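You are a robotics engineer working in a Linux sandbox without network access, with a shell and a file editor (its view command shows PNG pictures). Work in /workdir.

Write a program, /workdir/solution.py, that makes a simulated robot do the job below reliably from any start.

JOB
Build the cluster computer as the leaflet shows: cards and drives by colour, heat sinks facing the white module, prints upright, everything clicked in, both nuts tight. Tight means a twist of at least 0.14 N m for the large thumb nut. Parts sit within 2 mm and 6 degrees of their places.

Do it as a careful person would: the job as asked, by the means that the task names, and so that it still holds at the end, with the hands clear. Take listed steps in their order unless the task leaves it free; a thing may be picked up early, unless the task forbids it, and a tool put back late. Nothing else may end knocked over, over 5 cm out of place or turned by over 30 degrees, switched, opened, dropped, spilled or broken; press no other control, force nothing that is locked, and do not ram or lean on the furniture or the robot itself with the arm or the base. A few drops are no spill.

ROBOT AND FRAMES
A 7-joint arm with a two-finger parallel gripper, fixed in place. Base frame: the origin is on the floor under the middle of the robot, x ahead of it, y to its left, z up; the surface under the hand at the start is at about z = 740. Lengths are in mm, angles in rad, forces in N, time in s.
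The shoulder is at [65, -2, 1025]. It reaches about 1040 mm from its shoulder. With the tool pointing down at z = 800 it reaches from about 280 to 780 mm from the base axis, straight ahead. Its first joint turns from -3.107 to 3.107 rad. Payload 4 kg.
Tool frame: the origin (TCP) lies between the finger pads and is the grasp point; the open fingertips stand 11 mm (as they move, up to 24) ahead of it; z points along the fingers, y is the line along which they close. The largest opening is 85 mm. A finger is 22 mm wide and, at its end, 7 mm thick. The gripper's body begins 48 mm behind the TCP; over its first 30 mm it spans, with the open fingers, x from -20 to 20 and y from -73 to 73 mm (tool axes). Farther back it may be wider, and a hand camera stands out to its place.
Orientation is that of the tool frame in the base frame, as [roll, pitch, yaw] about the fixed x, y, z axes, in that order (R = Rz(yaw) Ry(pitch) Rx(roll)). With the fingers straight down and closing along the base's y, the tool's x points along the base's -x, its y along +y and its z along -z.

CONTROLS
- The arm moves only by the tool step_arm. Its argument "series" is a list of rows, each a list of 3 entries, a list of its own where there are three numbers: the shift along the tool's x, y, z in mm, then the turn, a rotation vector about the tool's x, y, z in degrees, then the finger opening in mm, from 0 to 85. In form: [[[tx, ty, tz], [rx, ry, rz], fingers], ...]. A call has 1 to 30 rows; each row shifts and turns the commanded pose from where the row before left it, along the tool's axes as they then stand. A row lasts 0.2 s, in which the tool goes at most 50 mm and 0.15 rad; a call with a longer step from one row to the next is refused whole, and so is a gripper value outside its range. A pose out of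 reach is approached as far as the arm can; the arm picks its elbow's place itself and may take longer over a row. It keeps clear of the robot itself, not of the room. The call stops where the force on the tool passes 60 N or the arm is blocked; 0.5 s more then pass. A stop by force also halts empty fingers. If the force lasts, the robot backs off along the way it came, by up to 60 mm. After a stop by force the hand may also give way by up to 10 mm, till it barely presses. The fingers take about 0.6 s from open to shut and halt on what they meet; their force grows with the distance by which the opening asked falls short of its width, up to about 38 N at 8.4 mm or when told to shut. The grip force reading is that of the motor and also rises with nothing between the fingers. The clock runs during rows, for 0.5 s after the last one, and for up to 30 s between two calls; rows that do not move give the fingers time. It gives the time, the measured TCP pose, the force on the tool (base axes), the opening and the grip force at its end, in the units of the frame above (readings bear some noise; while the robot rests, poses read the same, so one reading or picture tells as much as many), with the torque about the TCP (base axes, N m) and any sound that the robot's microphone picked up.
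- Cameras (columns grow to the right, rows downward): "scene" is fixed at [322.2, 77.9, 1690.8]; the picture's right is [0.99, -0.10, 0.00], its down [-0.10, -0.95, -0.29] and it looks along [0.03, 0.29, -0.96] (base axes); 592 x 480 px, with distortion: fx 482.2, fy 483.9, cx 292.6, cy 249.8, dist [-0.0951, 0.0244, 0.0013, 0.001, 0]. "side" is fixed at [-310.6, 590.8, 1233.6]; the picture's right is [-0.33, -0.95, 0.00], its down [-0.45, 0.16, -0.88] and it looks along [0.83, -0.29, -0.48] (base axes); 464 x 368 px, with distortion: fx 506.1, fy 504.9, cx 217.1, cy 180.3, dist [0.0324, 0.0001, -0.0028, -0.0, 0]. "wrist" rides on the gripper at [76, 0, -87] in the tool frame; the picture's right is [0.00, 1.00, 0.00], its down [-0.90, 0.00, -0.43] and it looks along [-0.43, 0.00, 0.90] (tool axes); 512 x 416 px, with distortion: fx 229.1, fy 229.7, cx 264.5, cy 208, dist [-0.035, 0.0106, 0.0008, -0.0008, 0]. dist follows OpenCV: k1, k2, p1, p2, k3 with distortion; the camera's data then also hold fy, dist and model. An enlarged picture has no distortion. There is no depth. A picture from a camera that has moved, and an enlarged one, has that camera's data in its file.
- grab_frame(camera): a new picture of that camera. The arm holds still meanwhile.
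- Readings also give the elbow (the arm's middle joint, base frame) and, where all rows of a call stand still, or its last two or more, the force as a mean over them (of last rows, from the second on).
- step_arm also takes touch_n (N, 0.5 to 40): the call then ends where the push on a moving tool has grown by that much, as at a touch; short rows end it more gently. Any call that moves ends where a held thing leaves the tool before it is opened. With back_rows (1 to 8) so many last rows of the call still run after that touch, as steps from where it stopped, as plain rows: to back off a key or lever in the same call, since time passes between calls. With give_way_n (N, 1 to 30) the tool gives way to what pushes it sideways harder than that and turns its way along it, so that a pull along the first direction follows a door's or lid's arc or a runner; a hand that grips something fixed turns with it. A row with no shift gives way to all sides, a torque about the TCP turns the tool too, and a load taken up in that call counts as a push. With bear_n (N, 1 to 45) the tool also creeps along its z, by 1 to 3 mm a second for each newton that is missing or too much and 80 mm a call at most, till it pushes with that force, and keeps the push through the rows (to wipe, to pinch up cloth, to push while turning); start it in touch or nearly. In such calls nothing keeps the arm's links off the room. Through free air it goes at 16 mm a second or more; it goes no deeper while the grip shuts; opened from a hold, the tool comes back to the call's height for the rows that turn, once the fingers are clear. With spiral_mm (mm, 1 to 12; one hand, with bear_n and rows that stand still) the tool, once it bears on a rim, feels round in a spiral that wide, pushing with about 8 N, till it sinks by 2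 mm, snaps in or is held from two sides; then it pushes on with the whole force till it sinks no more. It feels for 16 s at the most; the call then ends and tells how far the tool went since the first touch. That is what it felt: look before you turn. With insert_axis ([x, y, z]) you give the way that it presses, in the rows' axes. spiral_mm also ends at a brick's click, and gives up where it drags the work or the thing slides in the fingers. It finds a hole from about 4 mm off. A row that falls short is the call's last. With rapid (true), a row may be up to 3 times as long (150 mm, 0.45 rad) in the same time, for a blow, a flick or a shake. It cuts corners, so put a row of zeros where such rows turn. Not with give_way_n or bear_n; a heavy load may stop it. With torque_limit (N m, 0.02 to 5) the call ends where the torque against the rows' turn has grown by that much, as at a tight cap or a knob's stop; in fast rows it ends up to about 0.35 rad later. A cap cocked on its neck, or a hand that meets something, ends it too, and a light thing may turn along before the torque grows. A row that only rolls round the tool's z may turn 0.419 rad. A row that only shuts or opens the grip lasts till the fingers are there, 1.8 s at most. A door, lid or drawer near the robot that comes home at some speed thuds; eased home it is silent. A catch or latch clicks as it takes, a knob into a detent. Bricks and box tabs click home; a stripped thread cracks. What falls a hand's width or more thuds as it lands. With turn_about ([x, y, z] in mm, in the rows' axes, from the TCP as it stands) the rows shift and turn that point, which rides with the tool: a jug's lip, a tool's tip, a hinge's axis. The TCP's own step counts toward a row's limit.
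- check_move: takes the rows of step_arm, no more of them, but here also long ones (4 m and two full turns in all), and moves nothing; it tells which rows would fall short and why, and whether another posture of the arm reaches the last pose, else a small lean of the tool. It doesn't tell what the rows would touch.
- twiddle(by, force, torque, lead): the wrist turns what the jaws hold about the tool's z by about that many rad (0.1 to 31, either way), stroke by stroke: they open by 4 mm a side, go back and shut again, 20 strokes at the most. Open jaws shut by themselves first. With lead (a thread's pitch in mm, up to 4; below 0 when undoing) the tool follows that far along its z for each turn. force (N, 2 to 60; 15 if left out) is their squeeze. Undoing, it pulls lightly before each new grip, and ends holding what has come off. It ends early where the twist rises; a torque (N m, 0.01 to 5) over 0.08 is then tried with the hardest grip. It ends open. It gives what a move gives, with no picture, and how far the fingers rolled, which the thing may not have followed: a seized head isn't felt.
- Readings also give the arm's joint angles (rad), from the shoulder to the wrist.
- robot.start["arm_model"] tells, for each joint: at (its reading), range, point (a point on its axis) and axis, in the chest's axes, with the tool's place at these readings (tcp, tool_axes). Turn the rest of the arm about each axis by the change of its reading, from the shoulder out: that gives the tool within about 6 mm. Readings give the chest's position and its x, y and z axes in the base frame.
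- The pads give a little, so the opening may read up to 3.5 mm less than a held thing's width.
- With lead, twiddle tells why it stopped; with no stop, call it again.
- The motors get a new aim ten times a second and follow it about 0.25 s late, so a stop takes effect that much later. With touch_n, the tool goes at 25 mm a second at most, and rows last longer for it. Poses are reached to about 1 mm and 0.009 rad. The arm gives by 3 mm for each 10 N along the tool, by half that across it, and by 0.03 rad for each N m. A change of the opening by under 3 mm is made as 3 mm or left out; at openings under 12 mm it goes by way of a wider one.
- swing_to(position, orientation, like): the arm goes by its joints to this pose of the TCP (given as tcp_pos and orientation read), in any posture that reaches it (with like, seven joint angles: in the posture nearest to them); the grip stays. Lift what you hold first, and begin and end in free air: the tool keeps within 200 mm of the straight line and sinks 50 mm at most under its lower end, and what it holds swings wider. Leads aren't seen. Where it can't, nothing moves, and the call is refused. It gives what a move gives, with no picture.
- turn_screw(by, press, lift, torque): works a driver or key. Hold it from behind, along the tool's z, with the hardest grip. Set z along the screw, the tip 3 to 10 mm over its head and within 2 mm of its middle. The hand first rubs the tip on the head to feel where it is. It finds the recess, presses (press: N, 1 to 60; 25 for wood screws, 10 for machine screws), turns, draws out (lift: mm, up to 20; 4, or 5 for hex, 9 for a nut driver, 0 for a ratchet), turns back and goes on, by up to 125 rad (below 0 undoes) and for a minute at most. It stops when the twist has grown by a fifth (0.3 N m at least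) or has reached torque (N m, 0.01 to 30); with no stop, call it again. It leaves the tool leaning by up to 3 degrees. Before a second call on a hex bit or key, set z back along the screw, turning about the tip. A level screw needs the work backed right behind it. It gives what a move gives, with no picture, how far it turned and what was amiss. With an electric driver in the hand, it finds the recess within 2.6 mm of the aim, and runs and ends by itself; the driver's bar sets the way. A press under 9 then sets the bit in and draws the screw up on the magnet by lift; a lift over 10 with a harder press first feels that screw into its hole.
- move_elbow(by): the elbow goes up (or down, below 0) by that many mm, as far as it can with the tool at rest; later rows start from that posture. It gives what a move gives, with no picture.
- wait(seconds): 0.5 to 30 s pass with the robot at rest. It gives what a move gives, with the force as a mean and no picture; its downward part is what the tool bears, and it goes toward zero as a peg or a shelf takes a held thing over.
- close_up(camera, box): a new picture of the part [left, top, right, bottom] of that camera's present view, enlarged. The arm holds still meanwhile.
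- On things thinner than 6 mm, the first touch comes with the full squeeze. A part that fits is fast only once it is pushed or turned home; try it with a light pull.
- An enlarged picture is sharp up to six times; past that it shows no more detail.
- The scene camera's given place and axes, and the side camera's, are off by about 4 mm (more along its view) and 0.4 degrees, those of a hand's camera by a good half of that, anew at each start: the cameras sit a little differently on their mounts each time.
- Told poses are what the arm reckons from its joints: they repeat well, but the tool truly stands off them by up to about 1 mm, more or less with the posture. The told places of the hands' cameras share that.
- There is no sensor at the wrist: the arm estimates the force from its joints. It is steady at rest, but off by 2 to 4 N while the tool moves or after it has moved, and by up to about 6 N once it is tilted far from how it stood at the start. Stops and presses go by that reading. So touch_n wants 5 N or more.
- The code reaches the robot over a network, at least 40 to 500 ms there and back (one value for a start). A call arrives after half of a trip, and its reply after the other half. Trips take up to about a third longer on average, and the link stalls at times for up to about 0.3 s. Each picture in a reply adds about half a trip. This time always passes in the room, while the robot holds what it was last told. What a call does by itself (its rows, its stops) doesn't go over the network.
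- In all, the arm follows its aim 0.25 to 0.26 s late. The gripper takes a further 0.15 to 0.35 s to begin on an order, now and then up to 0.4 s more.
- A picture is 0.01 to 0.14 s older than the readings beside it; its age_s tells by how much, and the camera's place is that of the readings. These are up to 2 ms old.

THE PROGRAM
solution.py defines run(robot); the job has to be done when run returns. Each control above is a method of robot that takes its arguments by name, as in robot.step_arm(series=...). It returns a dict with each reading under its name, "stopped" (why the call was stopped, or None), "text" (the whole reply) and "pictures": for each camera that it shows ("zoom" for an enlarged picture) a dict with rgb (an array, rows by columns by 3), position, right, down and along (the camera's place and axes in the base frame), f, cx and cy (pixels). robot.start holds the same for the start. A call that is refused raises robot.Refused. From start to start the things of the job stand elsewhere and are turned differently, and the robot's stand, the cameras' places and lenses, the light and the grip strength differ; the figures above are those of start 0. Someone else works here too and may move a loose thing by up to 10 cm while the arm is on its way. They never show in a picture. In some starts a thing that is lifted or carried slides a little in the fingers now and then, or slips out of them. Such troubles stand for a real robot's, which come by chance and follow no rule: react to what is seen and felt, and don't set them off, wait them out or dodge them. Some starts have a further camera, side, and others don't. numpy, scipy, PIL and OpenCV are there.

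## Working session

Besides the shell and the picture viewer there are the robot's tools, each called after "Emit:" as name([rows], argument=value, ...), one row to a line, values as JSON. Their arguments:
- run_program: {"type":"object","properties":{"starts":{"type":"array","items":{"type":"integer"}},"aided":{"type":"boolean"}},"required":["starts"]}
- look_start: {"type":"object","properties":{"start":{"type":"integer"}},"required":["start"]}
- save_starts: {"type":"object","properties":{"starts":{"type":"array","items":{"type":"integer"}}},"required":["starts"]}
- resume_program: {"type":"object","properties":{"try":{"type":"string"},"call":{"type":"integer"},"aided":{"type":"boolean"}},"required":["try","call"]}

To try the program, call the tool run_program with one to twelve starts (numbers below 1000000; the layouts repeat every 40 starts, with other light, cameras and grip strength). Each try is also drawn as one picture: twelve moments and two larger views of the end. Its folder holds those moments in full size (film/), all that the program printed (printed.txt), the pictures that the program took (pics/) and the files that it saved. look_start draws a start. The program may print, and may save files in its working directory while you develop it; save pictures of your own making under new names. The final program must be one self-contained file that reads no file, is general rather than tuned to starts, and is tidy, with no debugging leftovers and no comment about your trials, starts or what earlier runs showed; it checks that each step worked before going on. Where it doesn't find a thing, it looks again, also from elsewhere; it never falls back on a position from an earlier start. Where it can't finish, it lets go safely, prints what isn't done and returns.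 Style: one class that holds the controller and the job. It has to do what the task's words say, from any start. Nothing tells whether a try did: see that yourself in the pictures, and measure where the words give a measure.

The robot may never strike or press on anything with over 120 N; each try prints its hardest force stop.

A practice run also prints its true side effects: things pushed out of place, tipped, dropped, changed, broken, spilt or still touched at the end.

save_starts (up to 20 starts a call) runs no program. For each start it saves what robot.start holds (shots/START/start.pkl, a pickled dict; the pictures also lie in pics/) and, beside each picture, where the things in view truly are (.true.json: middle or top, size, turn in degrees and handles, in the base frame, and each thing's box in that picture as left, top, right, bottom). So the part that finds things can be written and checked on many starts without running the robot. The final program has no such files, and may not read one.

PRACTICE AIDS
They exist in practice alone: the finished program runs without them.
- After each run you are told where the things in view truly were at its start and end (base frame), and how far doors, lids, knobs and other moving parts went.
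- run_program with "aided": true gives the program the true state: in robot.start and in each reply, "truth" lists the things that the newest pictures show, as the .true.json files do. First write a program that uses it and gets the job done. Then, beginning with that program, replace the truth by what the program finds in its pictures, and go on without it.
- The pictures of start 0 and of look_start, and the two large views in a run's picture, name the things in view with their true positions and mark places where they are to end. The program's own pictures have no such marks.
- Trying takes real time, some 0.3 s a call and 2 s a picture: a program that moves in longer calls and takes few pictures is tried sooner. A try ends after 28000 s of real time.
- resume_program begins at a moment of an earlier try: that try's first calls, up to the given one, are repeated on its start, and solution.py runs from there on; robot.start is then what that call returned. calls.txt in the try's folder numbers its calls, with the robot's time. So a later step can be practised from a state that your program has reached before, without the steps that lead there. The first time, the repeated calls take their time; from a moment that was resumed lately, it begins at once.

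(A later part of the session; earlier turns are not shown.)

```bash
cd /workdir; cat src/a_geom.py
```

```text
"""Builds the cluster computer of the leaflet, guided by the wrist camera."""
from functools import lru_cache
from itertools import product
from types import SimpleNamespace

import cv2
import numpy as np
from numpy.linalg import inv
from scipy.spatial.transform import Rotation

X, Y, Z = np.eye(3)
SIGNS = np.array(list(product((-1, 1), repeat=3)))


# ---------------------------------------------------------------- poses (4 x 4 matrices, mm)

def pose(at=(0, 0, 0), turn=(0, 0, 0)):
    """A pose from a place and a rotation vector or matrix."""
    out = np.eye(4)
    turn = np.asarray(turn, float)
    out[:3, :3] = turn if turn.ndim == 2 else cv2.Rodrigues(turn)[0]
    out[:3, 3] = at
    return out


def apply(frame, points):
    return np.asarray(points, float) @ frame[:3, :3].T + frame[:3, 3]


def offset(frame, other):
    """Shift and rotation vector that lead from one pose to another, in the axes of the first."""
    step = inv(frame) @ other
    return np.r_[step[:3, 3], Rotation.from_matrix(step[:3, :3]).as_rotvec()]


def moved(frame, step):
    return frame @ pose(step[:3], step[3:])


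def raised(frame, height):
    return pose(height * Z) @ frame


def backed(tool, distance):
    """A tool pose drawn back, as steeply upward as the plane of the pads allows."""
    return pose(distance * unit(Z - tool[2, 1] * tool[:3, 1])) @ tool


def heading(frame):
    return np.arctan2(frame[1, 0], frame[0, 0])


def wrap(angle):
    return (angle + np.pi) % (2 * np.pi) - np.pi


def pointing_down(at, yaw, pitch=0.0):
    """A tool pose with the fingers down and the camera's side toward yaw."""
    return pose(at, yaw * Z) @ pose(turn=np.pi * X) @ pose(turn=pitch * Y)


def norm(vectors):
    return np.linalg.norm(vectors, axis=-1)


def unit(vectors):
    return vectors / np.maximum(norm(vectors), 1e-9)[..., None]


# ---------------------------------------------------------------- shapes
# An edge is an array of samples: place, the normals of its two faces, rounding, and its weight
# where it is an outline and where it is a crease.

def edge(places, first, second, rounding=0.0, outline=1.0, crease=1.0):
    out = np.empty((len(places), 12))
    out[:, :3], out[:, 3:6], out[:, 6:9] = places, first, second
    out[:, 9:] = rounding, outline, crease
    return out


def line(start, end, first, second, rounding=0.0, outline=1.0, crease=1.0, spacing=2.0):
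    start, end = np.asarray(start, float), np.asarray(end, float)
    length = norm(end - start)
    margin = min(0.8 + rounding, 0.35 * length) / length
    shares = np.linspace(margin, 1 - margin, int(np.clip(length / spacing, 2, 30)))
    return edge(start + shares[:, None] * (end - start), first, second, rounding, outline, crease)


def ring(centre, radius, face=Z, wall=1.0, rounding=0.0, crease=1.0):
    """A circle on a level face; wall is 1 round a peg and -1 in a hole."""
    angles = np.linspace(0, 2 * np.pi, int(np.clip(6 * radius, 12, 40)), endpoint=False)
    out = np.c_[np.cos(angles), np.sin(angles), 0 * angles]
    return edge(centre + radius * out, face, wall * out, rounding, 1.0, crease)


def window(centre, width, depth, weight=1.0):
    """The rim of a rectangular opening or print in a top face."""
    centre, a, b = np.asarray(centre, float), width / 2 * X, depth / 2 * Y
    return np.vstack([line(centre + s * out - along, centre + s * out + along, Z, -s * unit(out), 0, weight, weight)
                      for out, along in ((a, b), (b, a)) for s in (-1, 1)])


def block(x, y, width, depth, bottom, top, colour=None, rounding=0.0, crease=1.0, foot=1.0, outline=1.0):
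    """A box; foot weighs the edges of its underside."""
    centre, half = np.array([x, y, (bottom + top) / 2]), np.array([width, depth, top - bottom]) / 2
    edges = []
    for i, j, k in ((0, 1, 2), (0, 2, 1), (1, 2, 0)):
        for first in (-np.eye(3)[i], np.eye(3)[i]):
            for second in (-np.eye(3)[j], np.eye(3)[j]):
                middle, along = centre + (first + second) * half, np.eye(3)[k] * half
                edges.append(line(middle - along, middle + along, first, second, rounding,
                                  foot if second[2] < 0 else outline, crease))
    return SimpleNamespace(centre=centre, half=half, round=False, colour=colour, edges=np.vstack(edges),
                           rounding=rounding, corners=centre + SIGNS * half)


def peg(x, y, diameter, bottom, top, colour=None, crease=1.0, foot=1.0, outline=1.0, rounding=0.0):
    """An upright cylinder."""
    radius = diameter / 2
    rims = [ring(np.array([x, y, top]), radius, Z, 1.0, rounding, crease),
            ring(np.array([x, y, bottom]), radius, -Z, 1.0, rounding, crease)]
    rims[0][:, 10], rims[1][:, 10] = outline, foot
    sides = []
    for first in (-X, X):
        for second in (-Y, Y):
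            corner = np.array([x, y, 0]) + radius * (first + second)
            side = line(corner + bottom * Z, corner + top * Z, first, second, 0, outline, 0)
            side[:, 9] = radius
            sides.append(side)
    return SimpleNamespace(centre=np.array([x, y, (bottom + top) / 2]), round=True, colour=colour,
                           half=np.array([radius, radius, (top - bottom) / 2]), edges=np.vstack(rims + sides),
                           rounding=rounding, corners=np.vstack(rims)[:, :3])


def shape(solids, marks=()):
    """A rigid thing: its solids, and the further edges on their faces."""
    corners = np.vstack([solid.corners for solid in solids])
    middle = (corners.min(0) + corners.max(0)) / 2
    return SimpleNamespace(solids=solids, marks=list(marks), corners=corners, middle=middle,
                           radius=norm(corners - middle).max(),
                           edges=np.vstack([solid.edges for solid in solids] + list(marks)),
                           skin=np.vstack([corners] + [skin(solid) for solid in solids]))


def joined(things):
    """Placed shapes as one; they may be turned only by half turns about the upright."""
    def carried(edges, at):
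        return np.c_[apply(at, edges[:, :3]), edges[:, 3:6] @ at[:3, :3].T, edges[:, 6:9] @ at[:3, :3].T, edges[:, 9:]]

    solids = [SimpleNamespace(**{**vars(solid), 'centre': apply(at, solid.centre), 'corners': apply(at, solid.corners),
                                 'edges': carried(solid.edges, at)}) for thing, at in things for solid in thing.solids]
    return shape(solids, [carried(mark, at) for thing, at in things for mark in thing.marks])


def bounds(thing, at, margin):
    """The corners of a box round a placed shape."""
    return apply(at, thing.middle + SIGNS * (np.ptp(thing.corners, axis=0) / 2 + margin))


def skin(solid):
    """Points along a solid's edges."""
    points = solid.edges[:, :3].copy()
    if solid.round:
        points[:, :2] = solid.centre[:2] + solid.half[0] * unit(points[:, :2] - solid.centre[:2])
    return points[::2]


def hidden(points, eye, solids, own=False):
    """Which points lie behind solids as seen from the eye; own solids spare the points on their surface."""
    ray = eye - points
    ray = np.where(abs(ray) < 1e-6, 1e-6, ray)
    out = np.zeros(len(points), bool)
    for solid in solids:
        start = points - solid.centre
        half = np.maximum(solid.half + (-0.3 - 0.45 * solid.rounding if own else 0.3), 0.05)
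        low, high = (-half - start) / ray, (half - start) / ray
        enter, leave = np.minimum(low, high).max(1).clip(0), np.maximum(low, high).min(1)
        hit = enter < np.minimum(leave, 1)
        if solid.round:
            nearest = np.clip(-(start * ray)[:, :2].sum(1) / (ray[:, :2] ** 2).sum(1), enter, leave)
            hit &= norm((start + nearest[:, None] * ray)[:, :2]) < half[0]
        out |= hit
    return out


def distance(points, solids):
    """How far the nearest of the points is from the solids; below zero inside one."""
    least = np.inf
    for solid in solids:
        out = abs(points - solid.centre)
        if solid.round:
            out = np.c_[norm(out[:, :2]), out[:, 2]] - solid.half[1:]
        else:
            out = out - solid.half
        least = min(least, (norm(out.clip(0)) + out.max(1).clip(None, 0)).min(initial=np.inf))
    return least


def clearance(thing, at, others, enough=15.0):
    """The room between a shape and other placed shapes, up to what is enough."""
    least = enough
    for other, frame in others:
        for (one, two, step) in ((other, thing, inv(at) @ frame), (thing, other, inv(frame) @ at)):
            if distance(apply(step, one.middle)[None], two.solids) > one.radius + least:
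                break
            points = apply(step, one.skin)
            near = (points > two.corners.min(0) - least) & (points < two.corners.max(0) + least)
            least = min(least, distance(points[near.all(1)], two.solids))
    return least


# ---------------------------------------------------------------- the robot

SHOULDER = np.array([60.0, 0.0, 1025.0])
UPPER_ARM, FOREARM, HAND = 420.7, 314.5, 309.5
REACH = 726.0
CAMERA_MOUNT = np.array([76.0, 0.0, -87.0])


def finger_reach(gap):
    """How far the fingertips stand ahead of the TCP at an opening."""
    return np.sqrt(57.5 ** 2 - (gap / 2 - 5.6) ** 2) - 33.3


@lru_cache(None)
def hand_shape(gap, whole=True):
    """The gripper in the tool frame, with or without the wrist and its cameras."""
    tip = finger_reach(gap)
    solids = [block(0, 0, 74, 76, -100, -65)]
    for side in (-1, 1):
        solids += [block(0, side * (gap / 2 + 3.75), 22, 7.5, tip - 38, tip - 3),
                   block(0, side * (gap / 2 + 3.75), 17, 7.5, tip - 3, tip),
                   block(0, side * (gap / 2 + 7), 14, 14, tip - 38, tip - 9),
                   block(0, side * (gap / 2 + 12), 28, 22, tip - 60, tip - 38),
                   block(0, side * (gap / 4 + 41), 22, gap / 2 + 22, -96, tip - 56)]
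        for share in (0.2, 0.5, 0.8):
            y, z = 13 + share * (gap / 2 - 5.6), -84 + share * (tip + 33)
            solids.append(block(0, side * y, 39, 9 + gap / 10, z - 11, z + 13))
    if whole:
        solids += [block(66, 0, 48, 28, -102, -73), block(-47, 0, 20, 40, -112, -74),
                   block(48, 0, 60, 92, -170, -122), peg(0, 0, 84, -HAND, -78)]
    return shape(solids)


def bearing(point):
    """The direction in which a point lies from the shoulder."""
    return np.arctan2(point[1] - SHOULDER[1], point[0] - SHOULDER[0])


def posture(tool):
    """A tool pose as the wrist's bearing and radius, the TCP's height, the lean and the twist of the hand."""
    wrist = apply(tool, -HAND * Z)
    turned = pose(turn=-bearing(wrist) * Z) @ tool
    tip = unit(np.cross(-Z, turned[:3, 2])) * lean(tool)
    return np.array([bearing(wrist), norm((wrist - SHOULDER)[:2]), tool[2, 3], tip[0], tip[1],
                     heading(pose(turn=-tip) @ turned)])


def from_posture(values):
    direction, radius, height, tip_x, tip_y, twist = values
    tool = pose(turn=direction * Z) @ pose(turn=(tip_x, tip_y, 0)) @ pointing_down((0, 0, 0), twist)
    tool[:3, 3] = apply(pose(SHOULDER, direction * Z), radius * X) + HAND * tool[:3, 2]
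    tool[2, 3] = height
    return tool


def lean(tool):
    return np.arccos(np.clip(-tool[2, 2], -1, 1))


def in_reach(tool, twist=2.8):
    """Whether the arm, with its elbow up, can take this pose."""
    wrist = apply(tool, -HAND * Z) - SHOULDER
    span = norm(wrist)
    if not 250 < span < REACH or norm(wrist[:2]) < 200 or abs(posture(tool)[5]) > twist:
        return False
    bend = np.arccos((FOREARM ** 2 + span ** 2 - UPPER_ARM ** 2) / (2 * FOREARM * span))
    slope = np.arcsin(wrist[2] / span) - bend
    forearm = np.r_[np.cos(slope) * unit(wrist[:2]), np.sin(slope)]
    return forearm @ tool[:3, 2] > np.cos(1.95)


def drawn_in(tool):
    """The pose, brought toward the shoulder as far as the arm's length demands."""
    values = posture(tool)
    rise = apply(tool, -HAND * Z)[2] - SHOULDER[2]
    values[1] = min(values[1], np.sqrt((REACH - 2) ** 2 - rise ** 2))
    return from_posture(values)


def leaned(tool, about, spare=2.0):
    """The pose, tipped outward about a point as far as the arm's length demands."""
    axis = unit(np.cross(about - SHOULDER, Z))
    for angle in np.radians(np.arange(0, 50)):
        tipped = pose(about, angle * axis) @ pose(-about) @ tool
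        if norm(apply(tipped, -HAND * Z) - SHOULDER) < REACH - spare:
            break
    return tipped


def path(start, goal, stride, twist=0.0):
    """Poses that lead from one tool pose to another, swinging round the shoulder and within the wrist's turn.

    twist tells roughly how the wrist is wound at the start.
    """
    first, last = posture(start), posture(goal)
    first[5] = twist + wrap(first[5] - twist)
    swing = abs(last - first)
    count = max(1, int(np.ceil(max(norm(goal[:3, 3] - start[:3, 3]) / stride,
                                   (abs((last - first)[[0, 5]].sum()) + norm(swing[3:5])) / 0.14))))
    while True:
        poses = [from_posture(first + share * (last - first)) for share in np.linspace(0, 1, count + 1)]
        steps = np.array([offset(a, b) for a, b in zip(poses, poses[1:])])
        if norm(steps[:, :3]).max() < 49 and norm(steps[:, 3:]).max() < 0.148:
            return poses[1:]
        count += 1


# ---------------------------------------------------------------- fitting shapes to pictures

def project(view, points):
    local = apply(inv(view.camera), points)
    return view.centre + view.f * local[..., :2] / np.maximum(local[..., 2:], 1.0)


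def sample(image, pixels):
    """The image's values at an array of pixels, n by m by 2."""
    pixels = pixels.astype(np.float32)
    return cv2.remap(image, pixels[..., 0], pixels[..., 1], cv2.INTER_LINEAR, borderMode=cv2.BORDER_REPLICATE)


def in_sight(points, at, view, others):
    """The numbers of those points, given in a frame, that the picture shows past other placed shapes."""
    pixel = project(view, apply(at, points))
    keep = np.flatnonzero(((pixel > 4) & (pixel < np.array(view.image.shape[1::-1]) - 5)).all(1))
    for other, frame in list(others) + view.cover:
        there, eye = apply(inv(frame) @ at, points[keep]), apply(inv(frame), view.camera[:3, 3])
        near = np.flatnonzero(norm(np.cross(other.middle - eye, unit(there - eye))) < other.radius + 1)
        if len(near):
            keep = np.delete(keep, near[hidden(there[near], eye, other.solids)])
    return keep


def edges_in_view(thing, at, view, others=()):
    """The visible samples of a shape's edges: places and directions in its frame, weights, and their numbers."""
    eye = apply(inv(at), view.camera[:3, 3])
    place, first, second = thing.edges[:, :3], thing.edges[:, 3:6], thing.edges[:, 6:9]
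    rounding, outline, crease = thing.edges[:, 9:].T
    axis = place - rounding[:, None] * (first + second)
    ray = unit(eye - axis)
    a, b = (ray * first).sum(1), (ray * second).sum(1)
    both = (a > 0) & (b > 0)
    out = np.where(both[:, None], first + second, abs(b)[:, None] * first + abs(a)[:, None] * second)
    place = axis + rounding[:, None] * unit(out)
    weight = np.where(both, crease, outline) * (np.maximum(a, b) > 0.04)
    keep = np.flatnonzero(weight > 0)
    keep = keep[in_sight(place[keep], at, view, others)]
    keep = keep[~hidden(place[keep], eye, thing.solids, own=True)]
    return place[keep], np.cross(first[keep], second[keep]), weight[keep], keep


def edge_search(thing, at, view, others, reach):
    """For each visible edge sample, the steps of colour found across it within reach (mm)."""
    place, along, weight, number = edges_in_view(thing, at, view, others)
    if len(place) < 4:
        return None
    points = apply(at, place)
    pixel = project(view, points)
    run = unit(project(view, apply(at, place + 0.1 * along)) - pixel)
    across = np.c_[-run[:, 1], run[:, 0]]
    scale = view.f / apply(inv(view.camera), points)[:, 2]
    span = int(min(reach * np.median(scale), 60)) + 4
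    steps = np.arange(-span, span + 1.0)
    grid = pixel[:, None] + steps[None, :, None] * across[:, None]
    profile = sum(sample(view.image, grid + shift * run[:, None]) for shift in (-1.5, 0, 1.5)) / 3
    slope = norm(profile[:, 2:] - profile[:, :-2])
    left, middle, right = slope[:, :-2], slope[:, 1:-1], slope[:, 2:]
    peak = (middle > left) & (middle >= right)
    where = steps[2:-2] + 0.5 * (left - right) / np.minimum(left - 2 * middle + right, -1e-9)
    contrast = middle / (profile[:, 2:-2].mean(2) + 25)
    strength = peak * np.clip((contrast - 0.015) / 0.08, 0, 1) * np.sqrt(middle / slope.max(1, keepdims=True).clip(1e-6))
    return SimpleNamespace(view=view, place=place, pixel=pixel, across=across, scale=scale, weight=weight,
                           where=where * peak, strength=strength, number=number)


def edge_errors(found, at, width):
    """Each sample's distance (mm) to the step that it most likely belongs to, and the trust in that."""
    shift = ((project(found.view, apply(at, found.place)) - found.pixel) * found.across).sum(1)
    error = (found.where - shift[:, None]) / found.scale[:, None]
    width = np.maximum(width, 0.8 / found.scale)[:, None]
    likely = found.strength * np.exp(-0.5 * (error / width) ** 2)
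    total = likely.sum(1)
    return (likely * error).sum(1) / (total + 1e-9), found.weight * total / (total + 0.15)


def edge_slopes(found, at, frame):
    """How each sample moves across its edge (mm) with a small shift and turn in the axes of a frame."""
    local = apply(inv(found.view.camera) @ at, found.place)
    push = np.c_[found.across, -(found.across * local[:, :2]).sum(1) / local[:, 2]]
    push = push @ (inv(found.view.camera) @ frame)[:3, :3]
    return np.c_[push, np.cross(apply(inv(frame) @ at, found.place), push)]


def fit(thing, at, views, others, spread, frame=None, widths=(2.0, 1.0, 0.5, 0.3)):
    """Brings a shape's edges onto those of the pictures, and tells what share of them is seen there.

    spread is how far the pose may be off: shifts and turns in the axes of frame, or of the shape itself.
    """
    frame = at if frame is None else frame
    rest, step, stiffness = inv(frame) @ at, np.zeros(6), np.diag(np.asarray(spread, float) ** -2)
    for width in widths:
        searches = [edge_search(thing, at, view, others, 3 * width) for view in views]
        searches = [found for found in searches if found]
        for _ in range(4):
            normal, pull, seen, expected = stiffness.copy(), -stiffness @ step, 0.0, 0.0
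            for found in searches:
                error, trust = edge_errors(found, at, width)
                slopes = edge_slopes(found, at, frame @ pose(step[:3]))
                weighted = slopes.T * trust * 0.05 / width / widths[-1]
                normal += weighted @ slopes
                pull += weighted @ error
                seen, expected = seen + trust.sum(), expected + found.weight.sum()
            step += np.linalg.solve(normal, pull)
            at = moved(frame, step) @ rest
    return SimpleNamespace(at=at, step=step, support=seen / (expected + 5), seen=seen)
```

```bash
cd /workdir; cat src/b_parts.py
```

```text
# ---------------------------------------------------------------- the kit
# The chassis frame lies on the table midway between the two rods, with y toward the fan's pocket.
# A part's frame lies in the middle of its underside, with the axes that it has once it is built in.

SLOTS = {'red': -39, 'yellow': -13, 'green': 13, 'blue': 39}
LEAFLET_WIDTH = 420.0
STANDOFFS = ((-74, -23), (-74, 23), (74, -23), (58, 23))


def chassis_shape():
    solids = [block(0, 10, 204, 120, 4, 10, 'navy', rounding=0.8, crease=0.5, foot=0.3),
              block(0, 56, 57, 26.6, 10, 21, 'black', crease=0.3)]
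    for side in (-1, 1):
        solids += [peg(side * 90, 0, 4.5, 10, 86, crease=0), peg(side * 90, 0, 5, 86, 98, None, 0, 0, rounding=1.2)]
        solids += [peg(side * 26, y, 3.8, 10, 23, crease=0, rounding=1) for y in (-36, 36)]
    for x, y in STANDOFFS:
        solids += [peg(x, y, 6.6, 10, 16), peg(x, y, 2.7, 16, 22, crease=0, rounding=1.2)]
    return shape(solids, [window((35.9, -45.5, 10), 48.6, 3.3), window((0, 56, 21), 53, 23, 0.5)])


def backplane_shape():
    solids = [block(0, 0, 160, 56, 0, 1.6, 'board', crease=0.3, foot=0.5)]
    marks = [ring(np.array([x, y, 1.6]), 1.6, Z, -1) for x, y in STANDOFFS]
    for colour, x in SLOTS.items():
        solids.append(block(x, 0, 9, 46, 1.6, 13, colour, crease=0.5))
        marks.append(window((x, 0, 13), 4, 42.5, 0.5))
    for colour, x in (('orange', -66), ('white', 66)):
        solids.append(block(x, 0, 19, 31, 1.6, 8, colour, crease=0.5))
        marks.append(window((x, 0, 8), 16, 28, 0.5))
    return shape(solids, marks)


def module_shape(colour):
    return shape([block(0, 0, 22, 34, 6, 28, colour, rounding=0.8, crease=0.6),
                  block(0, 0, 14, 26, 0, 6, crease=0, foot=0.3, outline=0.3)])


def guide_shape():
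    marks = []
    for x in SLOTS.values():
        marks.append(line((x - 3.2, 1.5, 41), (x + 3.2, 1.5, 41), Z, Y))
        for side in (-1, 1):
            marks += [line((x + side * 3.2, 6, 41), (x + side * 3.2, 1.5, 41), Z, -side * X),
                      line((x + side * 1.3, 6, 0), (x + side * 1.3, 6, 38), Y, -side * X, 0, 0.5, 0.5, spacing=4)]
    return shape([block(0, 0, 108, 12, 0, 41, 'white', crease=0.7, foot=0.5)], marks)


def fan_shape():
    body = block(0, 0, 50, 20, 0, 50, 'black', crease=0.1, foot=0.6)
    along_y = (body.edges[:, 4] == 0) & (body.edges[:, 7] == 0)
    body.edges[along_y, 9], body.edges[along_y, 11], body.rounding = 4.0, 0.0, 4.0
    return shape([body])


def card_shape(colour):
    return shape([block(0, 0, 12, 44, 60, 76, colour, rounding=1.5, crease=0.3),
                  block(0, 0, 1.6, 64, 9.5, 60, 'black', crease=0),
                  block(0, 0, 1.6, 40, 0, 9.5, crease=0),
                  block(5.4, 0, 9.2, 34, 17, 47, crease=0.3, foot=0.3, outline=0.3)],
                 [window((0, 0, 76), 4.5, 10)])


def pillar_shape():
    return shape([peg(0, 0, 12, 0, 74, 'grey', foot=0.4)], [ring(np.array([0, 0, 72.8]), 2.8, Z, -1)])


def plate_shape():
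    marks = [window((x, 0, 4), 15, 47) for x in SLOTS.values()]
    marks += [ring(np.array([x, 0, 4]), 2.75, Z, -1) for x in (-90, 90)]
    return shape([block(0, 0, 202, 58, 0, 4, 'black', crease=0.2)], marks)


def nut_shape():
    return shape([peg(0, 0, 20, 1.7, 11.9, 'gold', rounding=0.8)], [ring(np.array([0, 0, 11.9]), 2.87, Z, -1)])


def drive_shape(colour):
    return shape([block(0, 0, 8, 17, 7, 31, colour, rounding=1.5, crease=0.1),
                  block(0, 0, 8, 17, 31, 35, rounding=1.5, crease=0.3),
                  block(0, 0, 3.5, 9, 0, 7, crease=0, foot=0.3, outline=0.3)])


def leaflet_shape(depth, margin=0.0):
    """A leaflet with its foot along x and its print toward z, and so much of the room behind it."""
    return shape([block(0, 148.5, LEAFLET_WIDTH + 2 * margin, 297 + margin, -depth, margin, 'white', crease=0, foot=0)])


def holds(width, tips, slides=(0,), pitches=(0, 10, 20, 30, 45, 60), rolls=(), yaw=0.0, cost=0.0):
    """Ways to take a part across a width, with the fingertips at the height tips.

    tool is the hand's pose in the part's frame once it holds. grip is its pose as it closes: it may be rolled
    aside, and the part then tips into line with the fingers.
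    """
    def both_ways(values):
        return sorted({*values, *(-value for value in values)})

    ways = []
    for side, slide, pitch, roll in product((0, np.pi), both_ways(slides), both_ways(pitches), both_ways((0, *rolls))):
        tool = (pose(turn=(yaw + side) * Z) @ pointing_down((slide, 0, tips), 0, np.radians(pitch))
                @ pose(-finger_reach(width) * Z))
        ways.append(SimpleNamespace(tool=tool, grip=tool @ pose(15 * Z, np.radians(roll) * X) @ pose(-15 * Z),
                                    width=width, gap=width + 10 + abs(roll) / 2,
                                    cost=cost + abs(pitch) / 30 + abs(slide) / 40 + bool(roll) + abs(roll) / 10))
    return ways


def model(name, body, key, stand=0.0, turns=1, shade=None):
    """What there is to know for finding a thing.

    key is the patch of colour that it is searched by, stand its height over the table where it is laid
    out, and turns the number of ways round in which it is the same. shade lists points that look darker
    than those half a turn away. at is its pose where that is known, and hint a place where it may be.
    """
    return SimpleNamespace(name=name, kind=name.split()[-1], shape=body, key=key, stand=stand, turns=turns,
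                           shade=shade, at=None, hint=None, decoys=[])


def kit():
    """The parts in the leaflet's order.

    entry is the height over its seat where a part meets the first rim, and snug the height down to which a
    light push takes it once it has found its way in. Those that snap need a firm push from there.
    """
    parts = []

    def add(part, seat, entry, snug, ways, snaps=False, turned=False):
        vars(part).update(seat=pose(seat, np.pi * turned * Z), entry=entry, snug=snug, holds=ways, snaps=snaps,
                          seated=False, done=False)
        parts.append(part)

    body = backplane_shape()
    add(model('backplane', body, body.solids[2], 11), (0, 0, 15.5), 7, 4,
        holds(56, -2.5, (0, 8, 48), (0, 8), (5, 10)), True)
    text = np.array([(x, y, 28) for x in (-7, -6, -5, -4, 4, 5, 6, 7) for y in np.arange(-12, -6.5, 0.5)])
    for colour, x in (('white', 67), ('orange', -67)):
        add(model(f'{colour} module', module_shape(colour), block(0, 0, 22, 34, 27, 28, colour), shade=text),
            (x, 0, 17.7), 6, 7.5, holds(34, 12, rolls=(8, 16)) + holds(22, 12, yaw=np.pi / 2, cost=1.0), True)
    notches = np.array([(x + step, 4, 41) for x in SLOTS.values() for step in (-2, -1, 0, 1, 2)])
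    for y in (36, -36):
        add(model('guide', guide_shape(), block(0, 0, 108, 12, 35, 41, 'white'), shade=notches),
            (0, y, 9.4), 13, 1.8, holds(12, 24, (0, 18, 36), rolls=(8, 16, 25, 35)), turned=y > 0)
    add(model('fan', fan_shape(), block(0, 0, 48, 20, 44, 50, 'black'), turns=2), (0, 56, 9), 30, 1.8,
        holds(50, 28, rolls=(6, 12), yaw=np.pi / 2) + holds(20, 42, rolls=(8, 16), cost=3.0))
    plain_side = np.array([(x, y, 47.5) for x in (-7, -8, -9) for y in range(-14, 15, 4)])
    for colour, x in SLOTS.items():
        body = card_shape(colour)
        add(model(f'{colour} card', body, body.solids[0], 4, shade=plain_side), (x, 0, 20.5), 21, 9,
            holds(44, 61.5, rolls=(3,)), True)
    for x in (-90, 90):
        add(model('pillar', pillar_shape(), peg(0, 0, 5.6, 73, 74, 'black'), 8, 12), (x, 0, 9.2), 89, 1.8, holds(12, 54))
    body = plate_shape()
    add(model('plate', body, body.solids[0], 12, 2), (0, 0, 83.3), 15, 1.8, holds(58, -2.5, (0, 26, 60), (0, 8), (5, 10)))
    for x in (-90, 90):
        body = nut_shape()
        add(model('nut', body, body.solids[0], turns=12), (x, 0, 87.3), 11, 7.5,
            holds(20, 2.5, pitches=(0,)) + holds(20, 5.5, pitches=(10, 20, 30), cost=1.0))
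    for colour, x in SLOTS.items():
        add(model(f'{colour} drive', drive_shape(colour), block(0, 0, 8, 17, 34, 35, 'silver'), 5, 2),
            (x, 0, 89), 8, 6.5, holds(17, 20, rolls=(3,)), True)
    return parts
```

```bash
cd /workdir; cat src/c_find.py
```

```text
# ---------------------------------------------------------------- finding things by their colours
# A tone is the logarithm of the brightness and of the ratios of red and of blue to green, less that of the mat.

GREY = np.array([0.05, -0.025])
HUES = {'red': (-5, 14, 0.4), 'orange': (-46, 12, 0.42), 'yellow': (-80, 12, 0.35), 'gold': (-72, 14, 0.25),
        'green': (-141, 15, 0.3), 'board': (-135, 25, 0.13), 'blue': (141, 20, 0.3), 'navy': (131, 30, 0.1)}


def ramp(values, low, high):
    return np.clip((values - low) / (high - low), 0, 1)


def tones(image):
    logs = np.log(image + 8.0)
    return np.stack([logs.mean(-1), logs[..., 0] - logs[..., 1], logs[..., 2] - logs[..., 1]], -1)


def mat_tone(views):
    """The tone of the bluish grey that most of the pictures' area shows."""
    values = np.vstack([tones(view.image[::6, ::6]).reshape(-1, 3) for view in views])
    values = values[(norm(values[:, 1:] - (-0.06, 0.04)) < 0.2) & (values[:, 0] > 4.3)]
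    if len(values) < 100:
        return np.array([5.0, -0.06, 0.04])
    trials = values[::len(values) // 100]
    counts = np.array([(norm((values - trial) / (5, 1, 1)) < 0.025).sum() for trial in trials])
    return trials[np.argmax(counts * np.exp(2 * trials[:, 0] + 8 * (trials[:, 2] - trials[:, 1])))]


def likeness(tone, colour):
    """How well tones suit the name of a colour, from 0 to 1."""
    light, tint = tone[..., 0], tone[..., 1:] - GREY
    strength = np.hypot(tint[..., 0], tint[..., 1])
    if colour in HUES:
        hue, span, least = HUES[colour]
        off = np.degrees(abs(wrap(np.arctan2(tint[..., 1], tint[..., 0]) - np.radians(hue))))
        match = ramp(off, span + 10, span) * ramp(strength, 0.7 * least, 1.3 * least)
        return match * ramp(light, -0.1, -0.22) * ramp(strength, 0.45, 0.3) if colour == 'navy' else match
    plain = ramp(strength, 0.2, 0.13)
    if colour == 'white':
        return plain * ramp(tone[..., 1] - tone[..., 2], 0.055, 0.105) * ramp(light, -0.9, -0.6)
    if colour == 'silver':
        return plain * ramp(light, -0.4, 0.0)
    if colour == 'black':
        return plain * ramp(light, -0.35, -0.6)
    if colour == 'mat':
        return ramp(np.hypot(tone[..., 1], tone[..., 2]), 0.07, 0.04) * ramp(light, -0.8, -0.55)
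    return plain * ramp(light, -1.1, -0.7)


def colour_map(view, colour):
    """A picture's likeness to a colour; for 'open', where it shows the room and not the hand."""
    if colour not in view.maps:
        if colour == 'open':
            view.maps[colour] = np.ones(view.image.shape[:2], np.float32)
            for body, at in view.cover:
                for solid in body.solids:
                    points = apply(at, np.vstack([solid.corners, skin(solid)]))
                    points = points[apply(inv(view.camera), points)[:, 2] > 5]
                    if len(points):
                        cv2.fillConvexPoly(view.maps[colour], cv2.convexHull(project(view, points).astype(np.int32)), 0)
            view.maps[colour] = cv2.erode(view.maps[colour], np.ones((5, 5)))
        else:
            view.maps[colour] = likeness(tones(view.image) - view.mat, colour).astype(np.float32)
    return view.maps[colour]


def from_above(views, colour, corner, cell, count, heights):
    """A map of where a colour fills all of the given heights, as a mean over the pictures, and their number."""
    total, seen = np.zeros((2, count, count), np.float32)
    for view in views:
        lens = np.array([[view.f, 0, view.centre[0]], [0, view.f, view.centre[1]], [0, 0, 1]]) @ inv(view.camera)[:3]
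        warps = [lens @ np.array([[cell, 0, corner[0]], [0, cell, corner[1]], [0, 0, z], [0, 0, 1]]) for z in heights]
        shown, filled = (np.min([cv2.warpPerspective(colour_map(view, name), warp, (count, count),
                                                     flags=cv2.INTER_LINEAR | cv2.WARP_INVERSE_MAP)
                                 for warp in warps], 0) for name in ('open', colour))
        total += shown * filled
        seen += shown
    return total / (seen + 0.5), seen


def sightings(key, rest, views, centre, radius, most):
    """The likeliest poses of a thing that rests on the table in a given way, and how its patch of colour stands out."""
    half, middle = abs(rest[:3, :3]) @ key.half, apply(rest, key.centre)
    cell = max(1.0, half[:2].min() / 4)
    corner, count = centre[:2] - radius, int(2 * radius / cell)
    heights = centre[2] + middle[2] + (np.array([-0.8, 0.8]) * half[2] if half[2] > 2 else np.zeros(1))
    filled, _ = from_above(views, key.colour, corner, cell, count, heights)
    margin = max(3.0, half[:2].min() / 2)
    steps = cell * np.arange(-int((norm(half[:2]) + 2 * margin) / cell), int((norm(half[:2]) + 2 * margin) / cell) + 1)
    grid = np.stack(np.meshgrid(steps, steps), -1)
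    disc = key.round and abs(rest[2, 2]) > 0.9
    yaws = np.linspace(0, np.pi, 1 if disc else int(np.clip(8 * half[:2].max() / half[:2].min(), 18, 36)), False)
    best, best_yaw = np.zeros((2, count, count), np.float32)
    for yaw in yaws:
        outside = norm(grid) - half[0] if disc else (abs(grid @ pose(turn=yaw * Z)[:2, :2]) - half[:2]).max(-1)
        inner, outer = outside < -0.3, (outside > 0.7) & (outside < 0.7 + margin)
        score = cv2.filter2D(filled, -1, inner / inner.sum() - outer / outer.sum())
        best_yaw[score > best], best = yaw, np.maximum(best, score)
    peaks = np.argwhere((best > 0.12) & (best == cv2.dilate(best, np.ones((9, 9)))))
    peaks = peaks[norm(cell * peaks - radius) < radius]
    peaks = sorted(peaks, key=lambda peak: -best[tuple(peak)])[:most]
    return [(pose(np.r_[corner + cell * peak[::-1], centre[2]], float(best_yaw[tuple(peak)]) * Z)
             @ pose(-middle * (1, 1, 0)) @ rest, best[tuple(peak)]) for peak in peaks]


def face_points(solid):
    """Points spread over a solid's faces, and the normals there."""
    shares = np.array([(a, b) for a in (-0.75, -0.25, 0.25, 0.75) for b in (-0.75, -0.25, 0.25, 0.75)])
    normals = np.repeat(np.vstack([np.eye(3), -np.eye(3)]), len(shares), 0)
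    points = np.vstack([np.insert(shares, k, side, 1) for side in (1, -1) for k in range(3)])
    if solid.round:
        points[:, :2] = unit(points[:, :2]) * np.where(normals[:, 2:] == 0, 1, 0.7)
        normals[:, :2] = points[:, :2] * (normals[:, 2:] == 0)
    return solid.centre + points * solid.half, normals


def colour_match(thing, at, views, others=()):
    """How well the pictures show a shape's colours where they should, from 0 to 1."""
    matches = []
    for solid in thing.solids:
        if solid.colour:
            points, normals = face_points(solid)
            total = weight = 0.0
            for view in views:
                eye = apply(inv(at), view.camera[:3, 3])
                facing = (unit(eye - points) * normals).sum(1)
                keep = np.flatnonzero(facing > 0.15)
                keep = keep[in_sight(points[keep], at, view, others)]
                keep = keep[~hidden(points[keep], eye, thing.solids, own=True)]
                if len(keep):
                    pixels = project(view, apply(at, points[keep]))[None]
                    total += sample(colour_map(view, solid.colour), pixels)[0] @ facing[keep]
                    weight += facing[keep].sum()
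            if weight > 0.5:
                matches.append(total / weight)
    return (np.mean(matches) + np.min(matches)) / 2 if matches else 0.0


def back_to_front(part, at, views, others):
    """Whether the points of a part that should look darker than their opposites look lighter."""
    if part.shade is None:
        return False
    levels = []
    for points in (part.shade, part.shade * (-1, -1, 1)):
        values = []
        for view in views:
            keep = in_sight(points, at, view, others)
            keep = keep[~hidden(points[keep], apply(inv(at), view.camera[:3, 3]), part.shape.solids, own=True)]
            if len(keep):
                values += list(tones(sample(view.image, project(view, apply(at, points[keep]))[None]))[0, :, 0])
        if len(values) < len(points) / 2:
            return False
        levels.append(np.mean(values))
    return levels[0] > levels[1]


def best_views(thing, at, views, most=3):
    """Those pictures that show most of a shape, in most detail."""
    points = thing.skin[::4]
    worth = [len(in_sight(points, at, view, ())) ** 2 * view.f / norm(view.camera[:3, 3] - at[:3, 3]) for view in views]
    return [views[k] for k in np.argsort(worth)[::-1][:most] if worth[k] > 0.2 * max(worth) and worth[k] > 0]


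def settle(part, at, views, others, spread):
    """Fits a loose thing to pictures, and rates the result by its edges and its colours."""
    tilt = 0.1 if part.kind == 'backplane' or abs(at[2, 2]) < 0.99 else 0.004
    frame = pose(apply(at, part.shape.middle))
    spin = 1e-4 if part.turns > 2 and abs(at[2, 2]) > 0.99 else spread / max(part.shape.radius, 20)
    found = fit(part.shape, at, views, others, (spread, spread, 0.6 + 30 * tilt, tilt, tilt, spin), frame,
                (spread, spread / 2, 0.6, 0.3))
    if back_to_front(part, found.at, views, others):
        found = fit(part.shape, found.at @ pose(turn=np.pi * Z), views, others,
                    (1, 1, 0.6 + 30 * tilt, tilt, tilt, spin), frame, (0.6, 0.3))
    found.match = colour_match(part.shape, found.at, views, others)
    found.score = found.support * min(1.0, found.match / 0.6)
    return found


def taken(part, at, others):
    """Whether a part at this pose would be where another thing is, or where it has been mistaken before."""
    spot = apply(at, part.key.centre)
    return (any(distance(apply(inv(frame), spot)[None], other.solids) < 2 for other, frame in others)
            or any(norm(spot - decoy) < 8 for decoy in part.decoys))


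def search(part, rests, views, centre, radius, others):
    """The places of a thing round a point on the table that are worth a thought, the best rated first."""
    guesses = []
    for rest in rests:
        for at, contrast in sightings(part.key, rest, views, centre, radius, 40):
            if not taken(part, at, others):
                shown, spot = best_views(part.shape, at, views), apply(at, part.key.centre)
                for turn in (0, np.pi) if part.kind in ('chassis', 'backplane', 'card') else (0,):
                    guess = pose(spot, turn * Z) @ pose(-spot) @ at
                    guesses.append((contrast * colour_match(part.shape, guess, shown), guess, shown))
    places = [settle(part, guess @ pose(turn=slope * Y), shown, others, max(3.0, part.shape.radius / 25))
              for promise, guess, shown in sorted(guesses, key=lambda entry: -entry[0])[:10] if promise > 0.04
              for slope in ((0, -0.15, 0.15, -0.3, 0.3) if part.kind == 'backplane' else (0,))]
    return sorted(places, key=lambda found: -found.score)


def leaflet(views, centre):
    """The most evident leaflet behind a point, searched as a sloping sheet of white; None if there is none."""
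    cell, count, slope = 6.0, 260, np.radians(60)
    corner, heights = centre[:2] - cell * count / 2, (0, 8, 30, 70, 130)
    maps = []
    for height in heights:
        (white, seen), (mat, _) = (from_above(views, colour, corner, cell, count, [centre[2] + height])
                                   for colour in ('white', 'mat'))
        maps.append(white - 0.3 * seen.clip(0, 1) - 2 * mat if height else -2 * white)
    steps = cell * np.arange(-36, 37)
    grid = np.stack(np.meshgrid(steps, steps), -1)
    best, foot = 0.0, None
    for yaw in bearing(centre) - np.pi / 2 + np.arange(-0.8, 0.8, 0.04):
        along, back = np.moveaxis(grid @ pose(turn=yaw * Z)[:2, :2], -1, 0)
        score = 0.0
        for height, evidence in zip(heights, maps):
            row = ramp(abs(back - (height / np.tan(slope) if height else -12)), 8, 0) * (abs(along) < LEAFLET_WIDTH / 2)
            score += cv2.filter2D(evidence, -1, row / row.sum())
        if score.max() > best:
            peak = np.unravel_index(score.argmax(), score.shape)
            best, foot = score.max(), pose(np.r_[corner + cell * np.array(peak[::-1]), centre[2]], yaw * Z)
    if foot is None:
        return None
    found = fit(leaflet_shape(3), foot @ pose(turn=slope * X), views, (), (10, 10, 2, 0.01, 1e-3, 0.04), foot,
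                (10, 5, 2.5, 1.2))
    return found.at if best * found.support > 0.22 else None
```

```bash
cd /workdir; sed -n 1,330p src/d_job.py
```

```text
# ---------------------------------------------------------------- the controller and the job

SURE = 0.48        # the rating from which a sighting counts as the thing itself
LIGHT_TOUCH = 8.0  # N
NUT_TWIST = 0.22   # N m, safely over what counts as tight
NUT_PITCH = 0.7    # mm


class Trouble(Exception):
    """A step that didn't work out."""


class Builder:
    """Moves the arm, looks through its cameras and builds the kit, one part after the other."""

    def __init__(self, robot):
        self.robot = robot
        self.table = 740.0
        self.chassis = None
        self.chassis_shape = chassis_shape()
        self.parts = kit()
        self.leaflets = []
        self.surveys = 0
        self.held = self.hold = self.in_hand = self.gripped = None
        self.clicked = False
        self.sightings = []
        self.camera_error = np.eye(4)
        self.bias = np.zeros(3)
        self.mat = None
        self.note(robot.start)
        self.gap = min(85.0, robot.start['finger_gap'])
        wrist = robot.start['pictures']['wrist']
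        self.mount = inv(self.tool) @ self.camera_pose(wrist)
        self.lens = self.view_of(wrist)

    # ------------------------------------------------------------ moving

    def note(self, reply):
        """Takes in the readings of a reply, and notices the loss of a held part."""
        self.state = reply
        self.tool = pose(reply['tcp_pos'] + self.bias, Rotation.from_euler('xyz', reply['orientation']).as_matrix())
        self.listen(reply)
        if self.held and reply['finger_gap'] < self.hold.width - 5:
            part, self.held = self.held, None
            part.at, part.hint = None, self.tool[:3, 3]
            raise Trouble('it slipped out of the fingers')

    def listen(self, reply):
        self.clicked |= any(line.startswith('heard') and ('snap' in line or 'click' in line)
                            for line in reply['text'].splitlines())

    def follow(self, poses, **options):
        """Leads the tool through closely spaced poses; tells whether it got to the last one."""
        poses = [self.tool] + poses
        steps = [offset(a, b) for a, b in zip(poses, poses[1:])]
        rows = [[step[:3].round(3).tolist(), np.degrees(step[3:]).round(3).tolist(), float(self.gap)] for step in steps]
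        for first in range(0, len(rows), 30):
            self.note(self.robot.step_arm(series=rows[first:first + 30], **options))
            miss = offset(poses[min(first + 30, len(rows))], self.tool)
            if self.state['stopped'] or norm(miss[:3]) > 8 or norm(miss[3:]) > 0.05:
                return False
        return True

    def move(self, *goals, stride=45.0, pause=0, **options):
        """Moves the tool to one pose after the other, then rests for some rows."""
        poses = [self.tool]
        for goal in goals:
            twist = np.clip(self.state['joint angles'][6], -1, 1) if len(poses) == 1 else 0.0
            poses += path(poses[-1], goal, stride, twist)
        return self.follow(poses[1:] + [poses[-1]] * pause, **options)

    def nudge(self, goal, **options):
        """A fine move; it leaves out a turn that is too small for the arm to make."""
        if norm(offset(self.tool, goal)[3:]) < 0.009:
            point = self.in_hand[:3, 3] if self.held else np.zeros(3)
            goal = pose(apply(goal, point) - apply(self.tool, point)) @ self.tool
        return self.move(goal, **options)

    def set_gap(self, gap):
        self.gap = gap
        self.move(pause=1)

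    def draw_back(self, distance):
        """Takes the hand up and out; a second go makes up for a stop by the force that is still on it."""
        clear = drawn_in(backed(self.tool, distance))
        return self.move(clear, stride=20) or self.move(clear, stride=20)

    def aloft(self, tool, extra=0.0):
        """The pose over a given one at which the hand and its load pass over all but the leaflets."""
        tops = [apply(at, body.corners)[:, 2].max() for body, at in self.surroundings(tall=False)]
        lowest = min(apply(at, body.corners)[:, 2].min() for body, at in self.load(tool))
        return drawn_in(raised(tool, max(max(tops + [self.table + 100]) + 20 + extra - lowest, 0)))

    def load(self, tool):
        """The hand and what it holds, each as a shape and its pose."""
        if self.held:
            return [(hand_shape(self.hold.width), tool), (self.held.shape, tool @ self.in_hand)]
        return [(hand_shape(round(self.gap)), tool)]

    def clear_of_leaflets(self, tool):
        return all(clearance(body, at, self.leaflets) > 10 for body, at in self.load(tool))

    def travel(self, goal):
        """Goes to a pose by way of free air."""
        step = offset(self.tool, goal)
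        way = [goal]
        if norm(step[:3]) > 25 or norm(step[3:]) > 0.2:
            for extra in range(0, 200, 40):
                way = [self.aloft(self.tool, extra), self.aloft(goal, extra), goal]
                if all(map(self.clear_of_leaflets, path(way[0], way[1], 25)[:-1])):
                    break
        if not self.move(*way):
            raise Trouble('the arm was held up on its way')

    def swing(self, tool):
        """Goes to a pose in free air by the joints, so that the elbow ends up straight over the arm."""
        direction, *_, twist = posture(tool)
        try:
            self.note(self.robot.swing_to(position=tool[:3, 3].tolist(),
                                          orientation=Rotation.from_matrix(tool[:3, :3]).as_euler('xyz').tolist(),
                                          like=[direction, 0.4, 0.0, 1.4, 0.0, 1.3, twist]))
        except self.robot.Refused:
            self.travel(tool)

    # ------------------------------------------------------------ looking

    @staticmethod
    def camera_pose(picture):
        axes = np.c_[picture['right'], picture['down'], picture['along']]
        return pose(picture['position'], Rotation.from_matrix(axes).as_matrix())

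    def view_of(self, picture):
        return SimpleNamespace(camera=self.camera_pose(picture), f=picture['f'], cover=[], rgb=picture['rgb'],
                               maps={}, mat=self.mat,
                               centre=np.array([picture['cx'], picture['cy']]),
                               image=cv2.GaussianBlur(picture['rgb'].astype(np.float32), (0, 0), 1.0))

    def look(self, points):
        """An enlarged picture from the wrist that shows these points."""
        self.lens.camera = self.tool @ self.mount
        size = np.array(self.lens.image.shape[1::-1])
        pixels = np.clip(project(self.lens, points), 0, size)
        middle, half = (pixels.max(0) + pixels.min(0)) / 2, np.maximum(np.ptp(pixels, axis=0) / 2 + 4, size / 12)
        return self.enlarge(np.r_[np.clip(middle - half, 0, size - 40), np.clip(middle + half, 40, size)])

    def look_round(self):
        """Two enlarged pictures that show all that the wrist camera sees past the fingers."""
        size = np.tile(self.lens.image.shape[1::-1], 2)
        return [self.enlarge(size * box) for box in ((0, 0, 0.57, 0.57), (0.43, 0, 1, 0.57))]

    def enlarge(self, box):
        reply = self.robot.close_up(camera='wrist', box=[int(value) for value in box])
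        self.listen(reply)
        view = self.view_of(reply['pictures']['zoom'])
        view.told = view.camera
        self.reckon(view.told)
        view.tool = self.tool
        view.camera = view.told @ self.camera_error
        view.cover = [(hand_shape(round(min(self.state['finger_gap'], 85)), False), self.tool)] + self.leaflets
        return view

    def reckon(self, camera):
        """Reconciles the tool's readings with the told places of the wrist camera, which are steadier."""
        self.sightings.append((self.tool[:3, :3], camera[:3, 3] - self.state['tcp_pos'],
                               self.tool[:3, :3].T @ camera[:3, :3]))
        turns, gaps, mounts = map(np.array, zip(*self.sightings))
        terms = np.vstack([np.c_[turn, np.eye(3)] for turn in turns] + [0.2 * np.eye(6)[:3]])
        solution = np.linalg.lstsq(terms, np.r_[gaps.ravel(), 0.2 * CAMERA_MOUNT], rcond=None)[0]
        self.mount, self.bias = pose(solution[:3], Rotation.from_matrix(mounts.mean(0)).as_matrix()), solution[3:]
        self.tool = camera @ inv(self.mount)

    def viewpoint(self, target, twist, height):
        """The tool pose from which the camera, about this high over a point, has it well clear of the fingers."""
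        for height in height + np.arange(0, 200, 25):
            tool = pointing_down((0, 0, 0), bearing(target) + twist)
            tool[:3, 3] = target + height * Z - apply(tool @ self.mount, (0, 0, 0)) + 0.15 * height * tool[:3, 0]
            tool = leaned(tool, target)
            if self.clear_of_leaflets(tool):
                break
        return tool

    def peer(self, target, twist, height):
        """Pictures of the table round a point."""
        self.travel(self.viewpoint(target, twist, height))
        return self.look_round()

    # ------------------------------------------------------------ knowing where things are

    def surroundings(self, apart_from=None, tall=True):
        """The known things on the table, each as a shape and its pose."""
        things = [(part.shape, part.at) for part in self.parts
                  if part.at is not None and part is not apart_from and part is not self.held]
        if self.chassis is not None:
            things.append((self.chassis_shape, self.chassis))
        return things + (self.leaflets if tall else [])

    def assembly(self):
        """The chassis with all that is built into it, as one shape."""
        return joined([(self.chassis_shape, np.eye(4))] + [(part.shape, part.seat) for part in self.parts if part.done])

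    def place_chassis(self, at):
        self.chassis = pose(np.r_[at[:2, 3], self.table], heading(at) * Z)
        for part in self.parts:
            if part.seated:
                part.at = self.chassis @ part.seat

    def spot_chassis(self, views, centre, radius):
        """Searches pictures for the chassis; tells whether they show it."""
        places = search(model('chassis', self.assembly(), self.chassis_shape.solids[0]), [np.eye(4)], views, centre,
                        radius, ())
        if places and places[0].score > 0.4:
            self.place_chassis(places[0].at)
            return True
        return False

    def find_chassis(self):
        """Looks for the chassis, first in the direction in which the scene camera looks."""
        scene = self.camera_pose(self.robot.start['pictures']['scene'])
        ahead = bearing(apply(scene, (self.table - scene[2, 3]) / scene[2, 2] * Z))
        for turn, radius in ((0, 500), (-0.5, 560), (0.5, 560), (0, 380), (-1.1, 480), (1.1, 480), (0, 660)):
            spot = apply(pose(SHOULDER * (1, 1, 0), (ahead + turn) * Z), (radius, 0, self.table))
            self.swing(self.viewpoint(spot, 0, 420))
            views = self.look_round()
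            for view in views:
                view.mat = mat_tone(views)
            if self.spot_chassis(views, spot, 400):
                return
        raise Trouble('the chassis is nowhere to be seen')

    def calibrate(self):
        """Measures the chassis from several sides, and with it how the wrist camera sits on its mount."""
        centre = apply(self.chassis, (0, 10, 10))
        views = []
        for twist, height in ((-2.0, 230), (-0.7, 290), (0.7, 230), (2.0, 290)):
            self.travel(self.viewpoint(centre, twist, height))
            views.append(self.look(bounds(self.chassis_shape, self.chassis, 5)))
            if len(views) == 1:
                self.chassis = fit(self.chassis_shape, self.chassis, views, (), (10, 10, 1, 0.001, 0.001, 0.1),
                                   widths=(6, 3, 1.5, 0.8)).at
        stiffness = np.diag(np.array([20, 20, 0.5, 1e-4, 1e-4, 0.1, 3, 3, 3, 0.005, 0.005, 0.005]) ** -2.0)
        start, step = pose(np.r_[self.chassis[:2, 3], self.table], heading(self.chassis) * Z), np.zeros(12)
        for width in (2.5, 1.5, 0.8, 0.5, 0.3):
            searches = [edge_search(self.chassis_shape, self.chassis, view, (), 3 * width) for view in views]
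            for _ in range(4):
                normal, pull = stiffness.copy(), -stiffness @ step
                for found in filter(None, searches):
                    error, trust = edge_errors(found, self.chassis, width)
                    slopes = np.c_[edge_slopes(found, self.chassis, self.chassis),
                                   -edge_slopes(found, self.chassis, found.view.camera)]
                    normal += (slopes.T * trust * 0.15 / width) @ slopes
                    pull += (slopes.T * trust * 0.15 / width) @ error
                step += np.linalg.solve(normal, pull)
                self.chassis, self.camera_error = moved(start, step[:6]), moved(np.eye(4), step[6:])
                for view in views:
                    view.camera = view.told @ self.camera_error
        self.table, self.mat = self.chassis[2, 3], mat_tone(views)

    def survey(self):
        """Looks all round the chassis for the leaflets and the loose parts, each time from other places."""
        centre = self.chassis[:3, 3]
        frame = pose(centre, (bearing(centre) + 0.35 * self.surveys) * Z)
        views = []
        for outward, left, twist in ((-100, 160, 0), (70, 220, 0.6), (230, 150, 0), (230, -130, 0), (60, -170, -0.6),
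                                     (-100, -130, 0)):
            views += self.peer(apply(frame, (outward, left, 0)), twist, 400)
        while not self.surveys and len(self.leaflets) < 3 and (at := leaflet(views, centre)) is not None:
            self.leaflets.append((leaflet_shape(130, 3), at))
            for view in views:
                view.cover.append(self.leaflets[-1])
                view.maps.pop('open', None)
        self.surveys += 1
        self.identify([part for part in self.parts if not part.seated], views, centre, 480)

    def identify(self, parts, views, centre, radius):
        """Gives loose parts the best rated places in the pictures, the most certain first."""
        for part in parts:
            part.at = part.hint = None
        others = self.surroundings()
        places = {part.name: part for part in parts}
        places = {name: search(part, [pose(part.stand * Z)], views, centre, radius, others) for name, part in places.items()}
        pairs = [(found, part) for part in parts for found in places[part.name] if found.score > 0.15]
        for found, part in sorted(pairs, key=lambda pair: norm((pair[0].at[:3, 3] - centre)[:2]) / 2000 - pair[0].score):
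            if part.at is None and not taken(part, found.at, self.surroundings()):
                if found.score > SURE:
                    part.at = found.at
                elif part.hint is None:
                    part.hint = found.at[:3, 3]
        for part in parts:
            if part.at is not None and back_to_front(part, part.at, views, self.surroundings(apart_from=part)):
                part.at = part.at @ pose(turn=np.pi * Z)

    def inspect_hint(self, part):
        """Takes a closer look round the place where a part may be."""
        if part.at is None and part.hint is not None:
            spot = np.r_[part.hint[:2], self.table]
            self.identify([part], self.peer(spot, -0.9, 310) + self.peer(spot, 0.9, 310), spot, 180)

    def hunt(self, part):
        """Looks for a part until its place is known: first where it may be, then all over the mat."""
        self.inspect_hint(part)
        for _ in range(2):
            if part.at is None:
                self.survey()
                self.inspect_hint(part)
        if part.at is None:
            part.decoys = []
            raise Trouble('it is nowhere to be seen')

    # ------------------------------------------------------------ choosing a grip

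    def strain(self, tool, gap, others, lift):
        """How awkward a tool pose is: infinite if it is out of reach or the hand has no room there."""
        if not (in_reach(tool) and in_reach(backed(tool, lift))):
            return np.inf
        hand = hand_shape(round(gap))
        if apply(tool, hand.corners)[:, 2].min() < self.table + 0.5:
            return np.inf
        room = 8.0
        for back in (0, 25, 55):
            room = clearance(hand, backed(tool, back), others, room)
            if room < 0.5:
                return np.inf
        return (8 - room) / 8 + 2 * lean(tool) + max(0, abs(posture(tool)[5]) - 2.2)

    def best_pose(self, part, at, tool, gap, lift):
        """Of the like poses of a part at a place, the least awkward for a given hold, and how awkward it is."""
        others = self.surroundings(apart_from=part)
        choices = [at @ pose(turn=2 * np.pi * turn / part.turns * Z) for turn in range(part.turns)]
```

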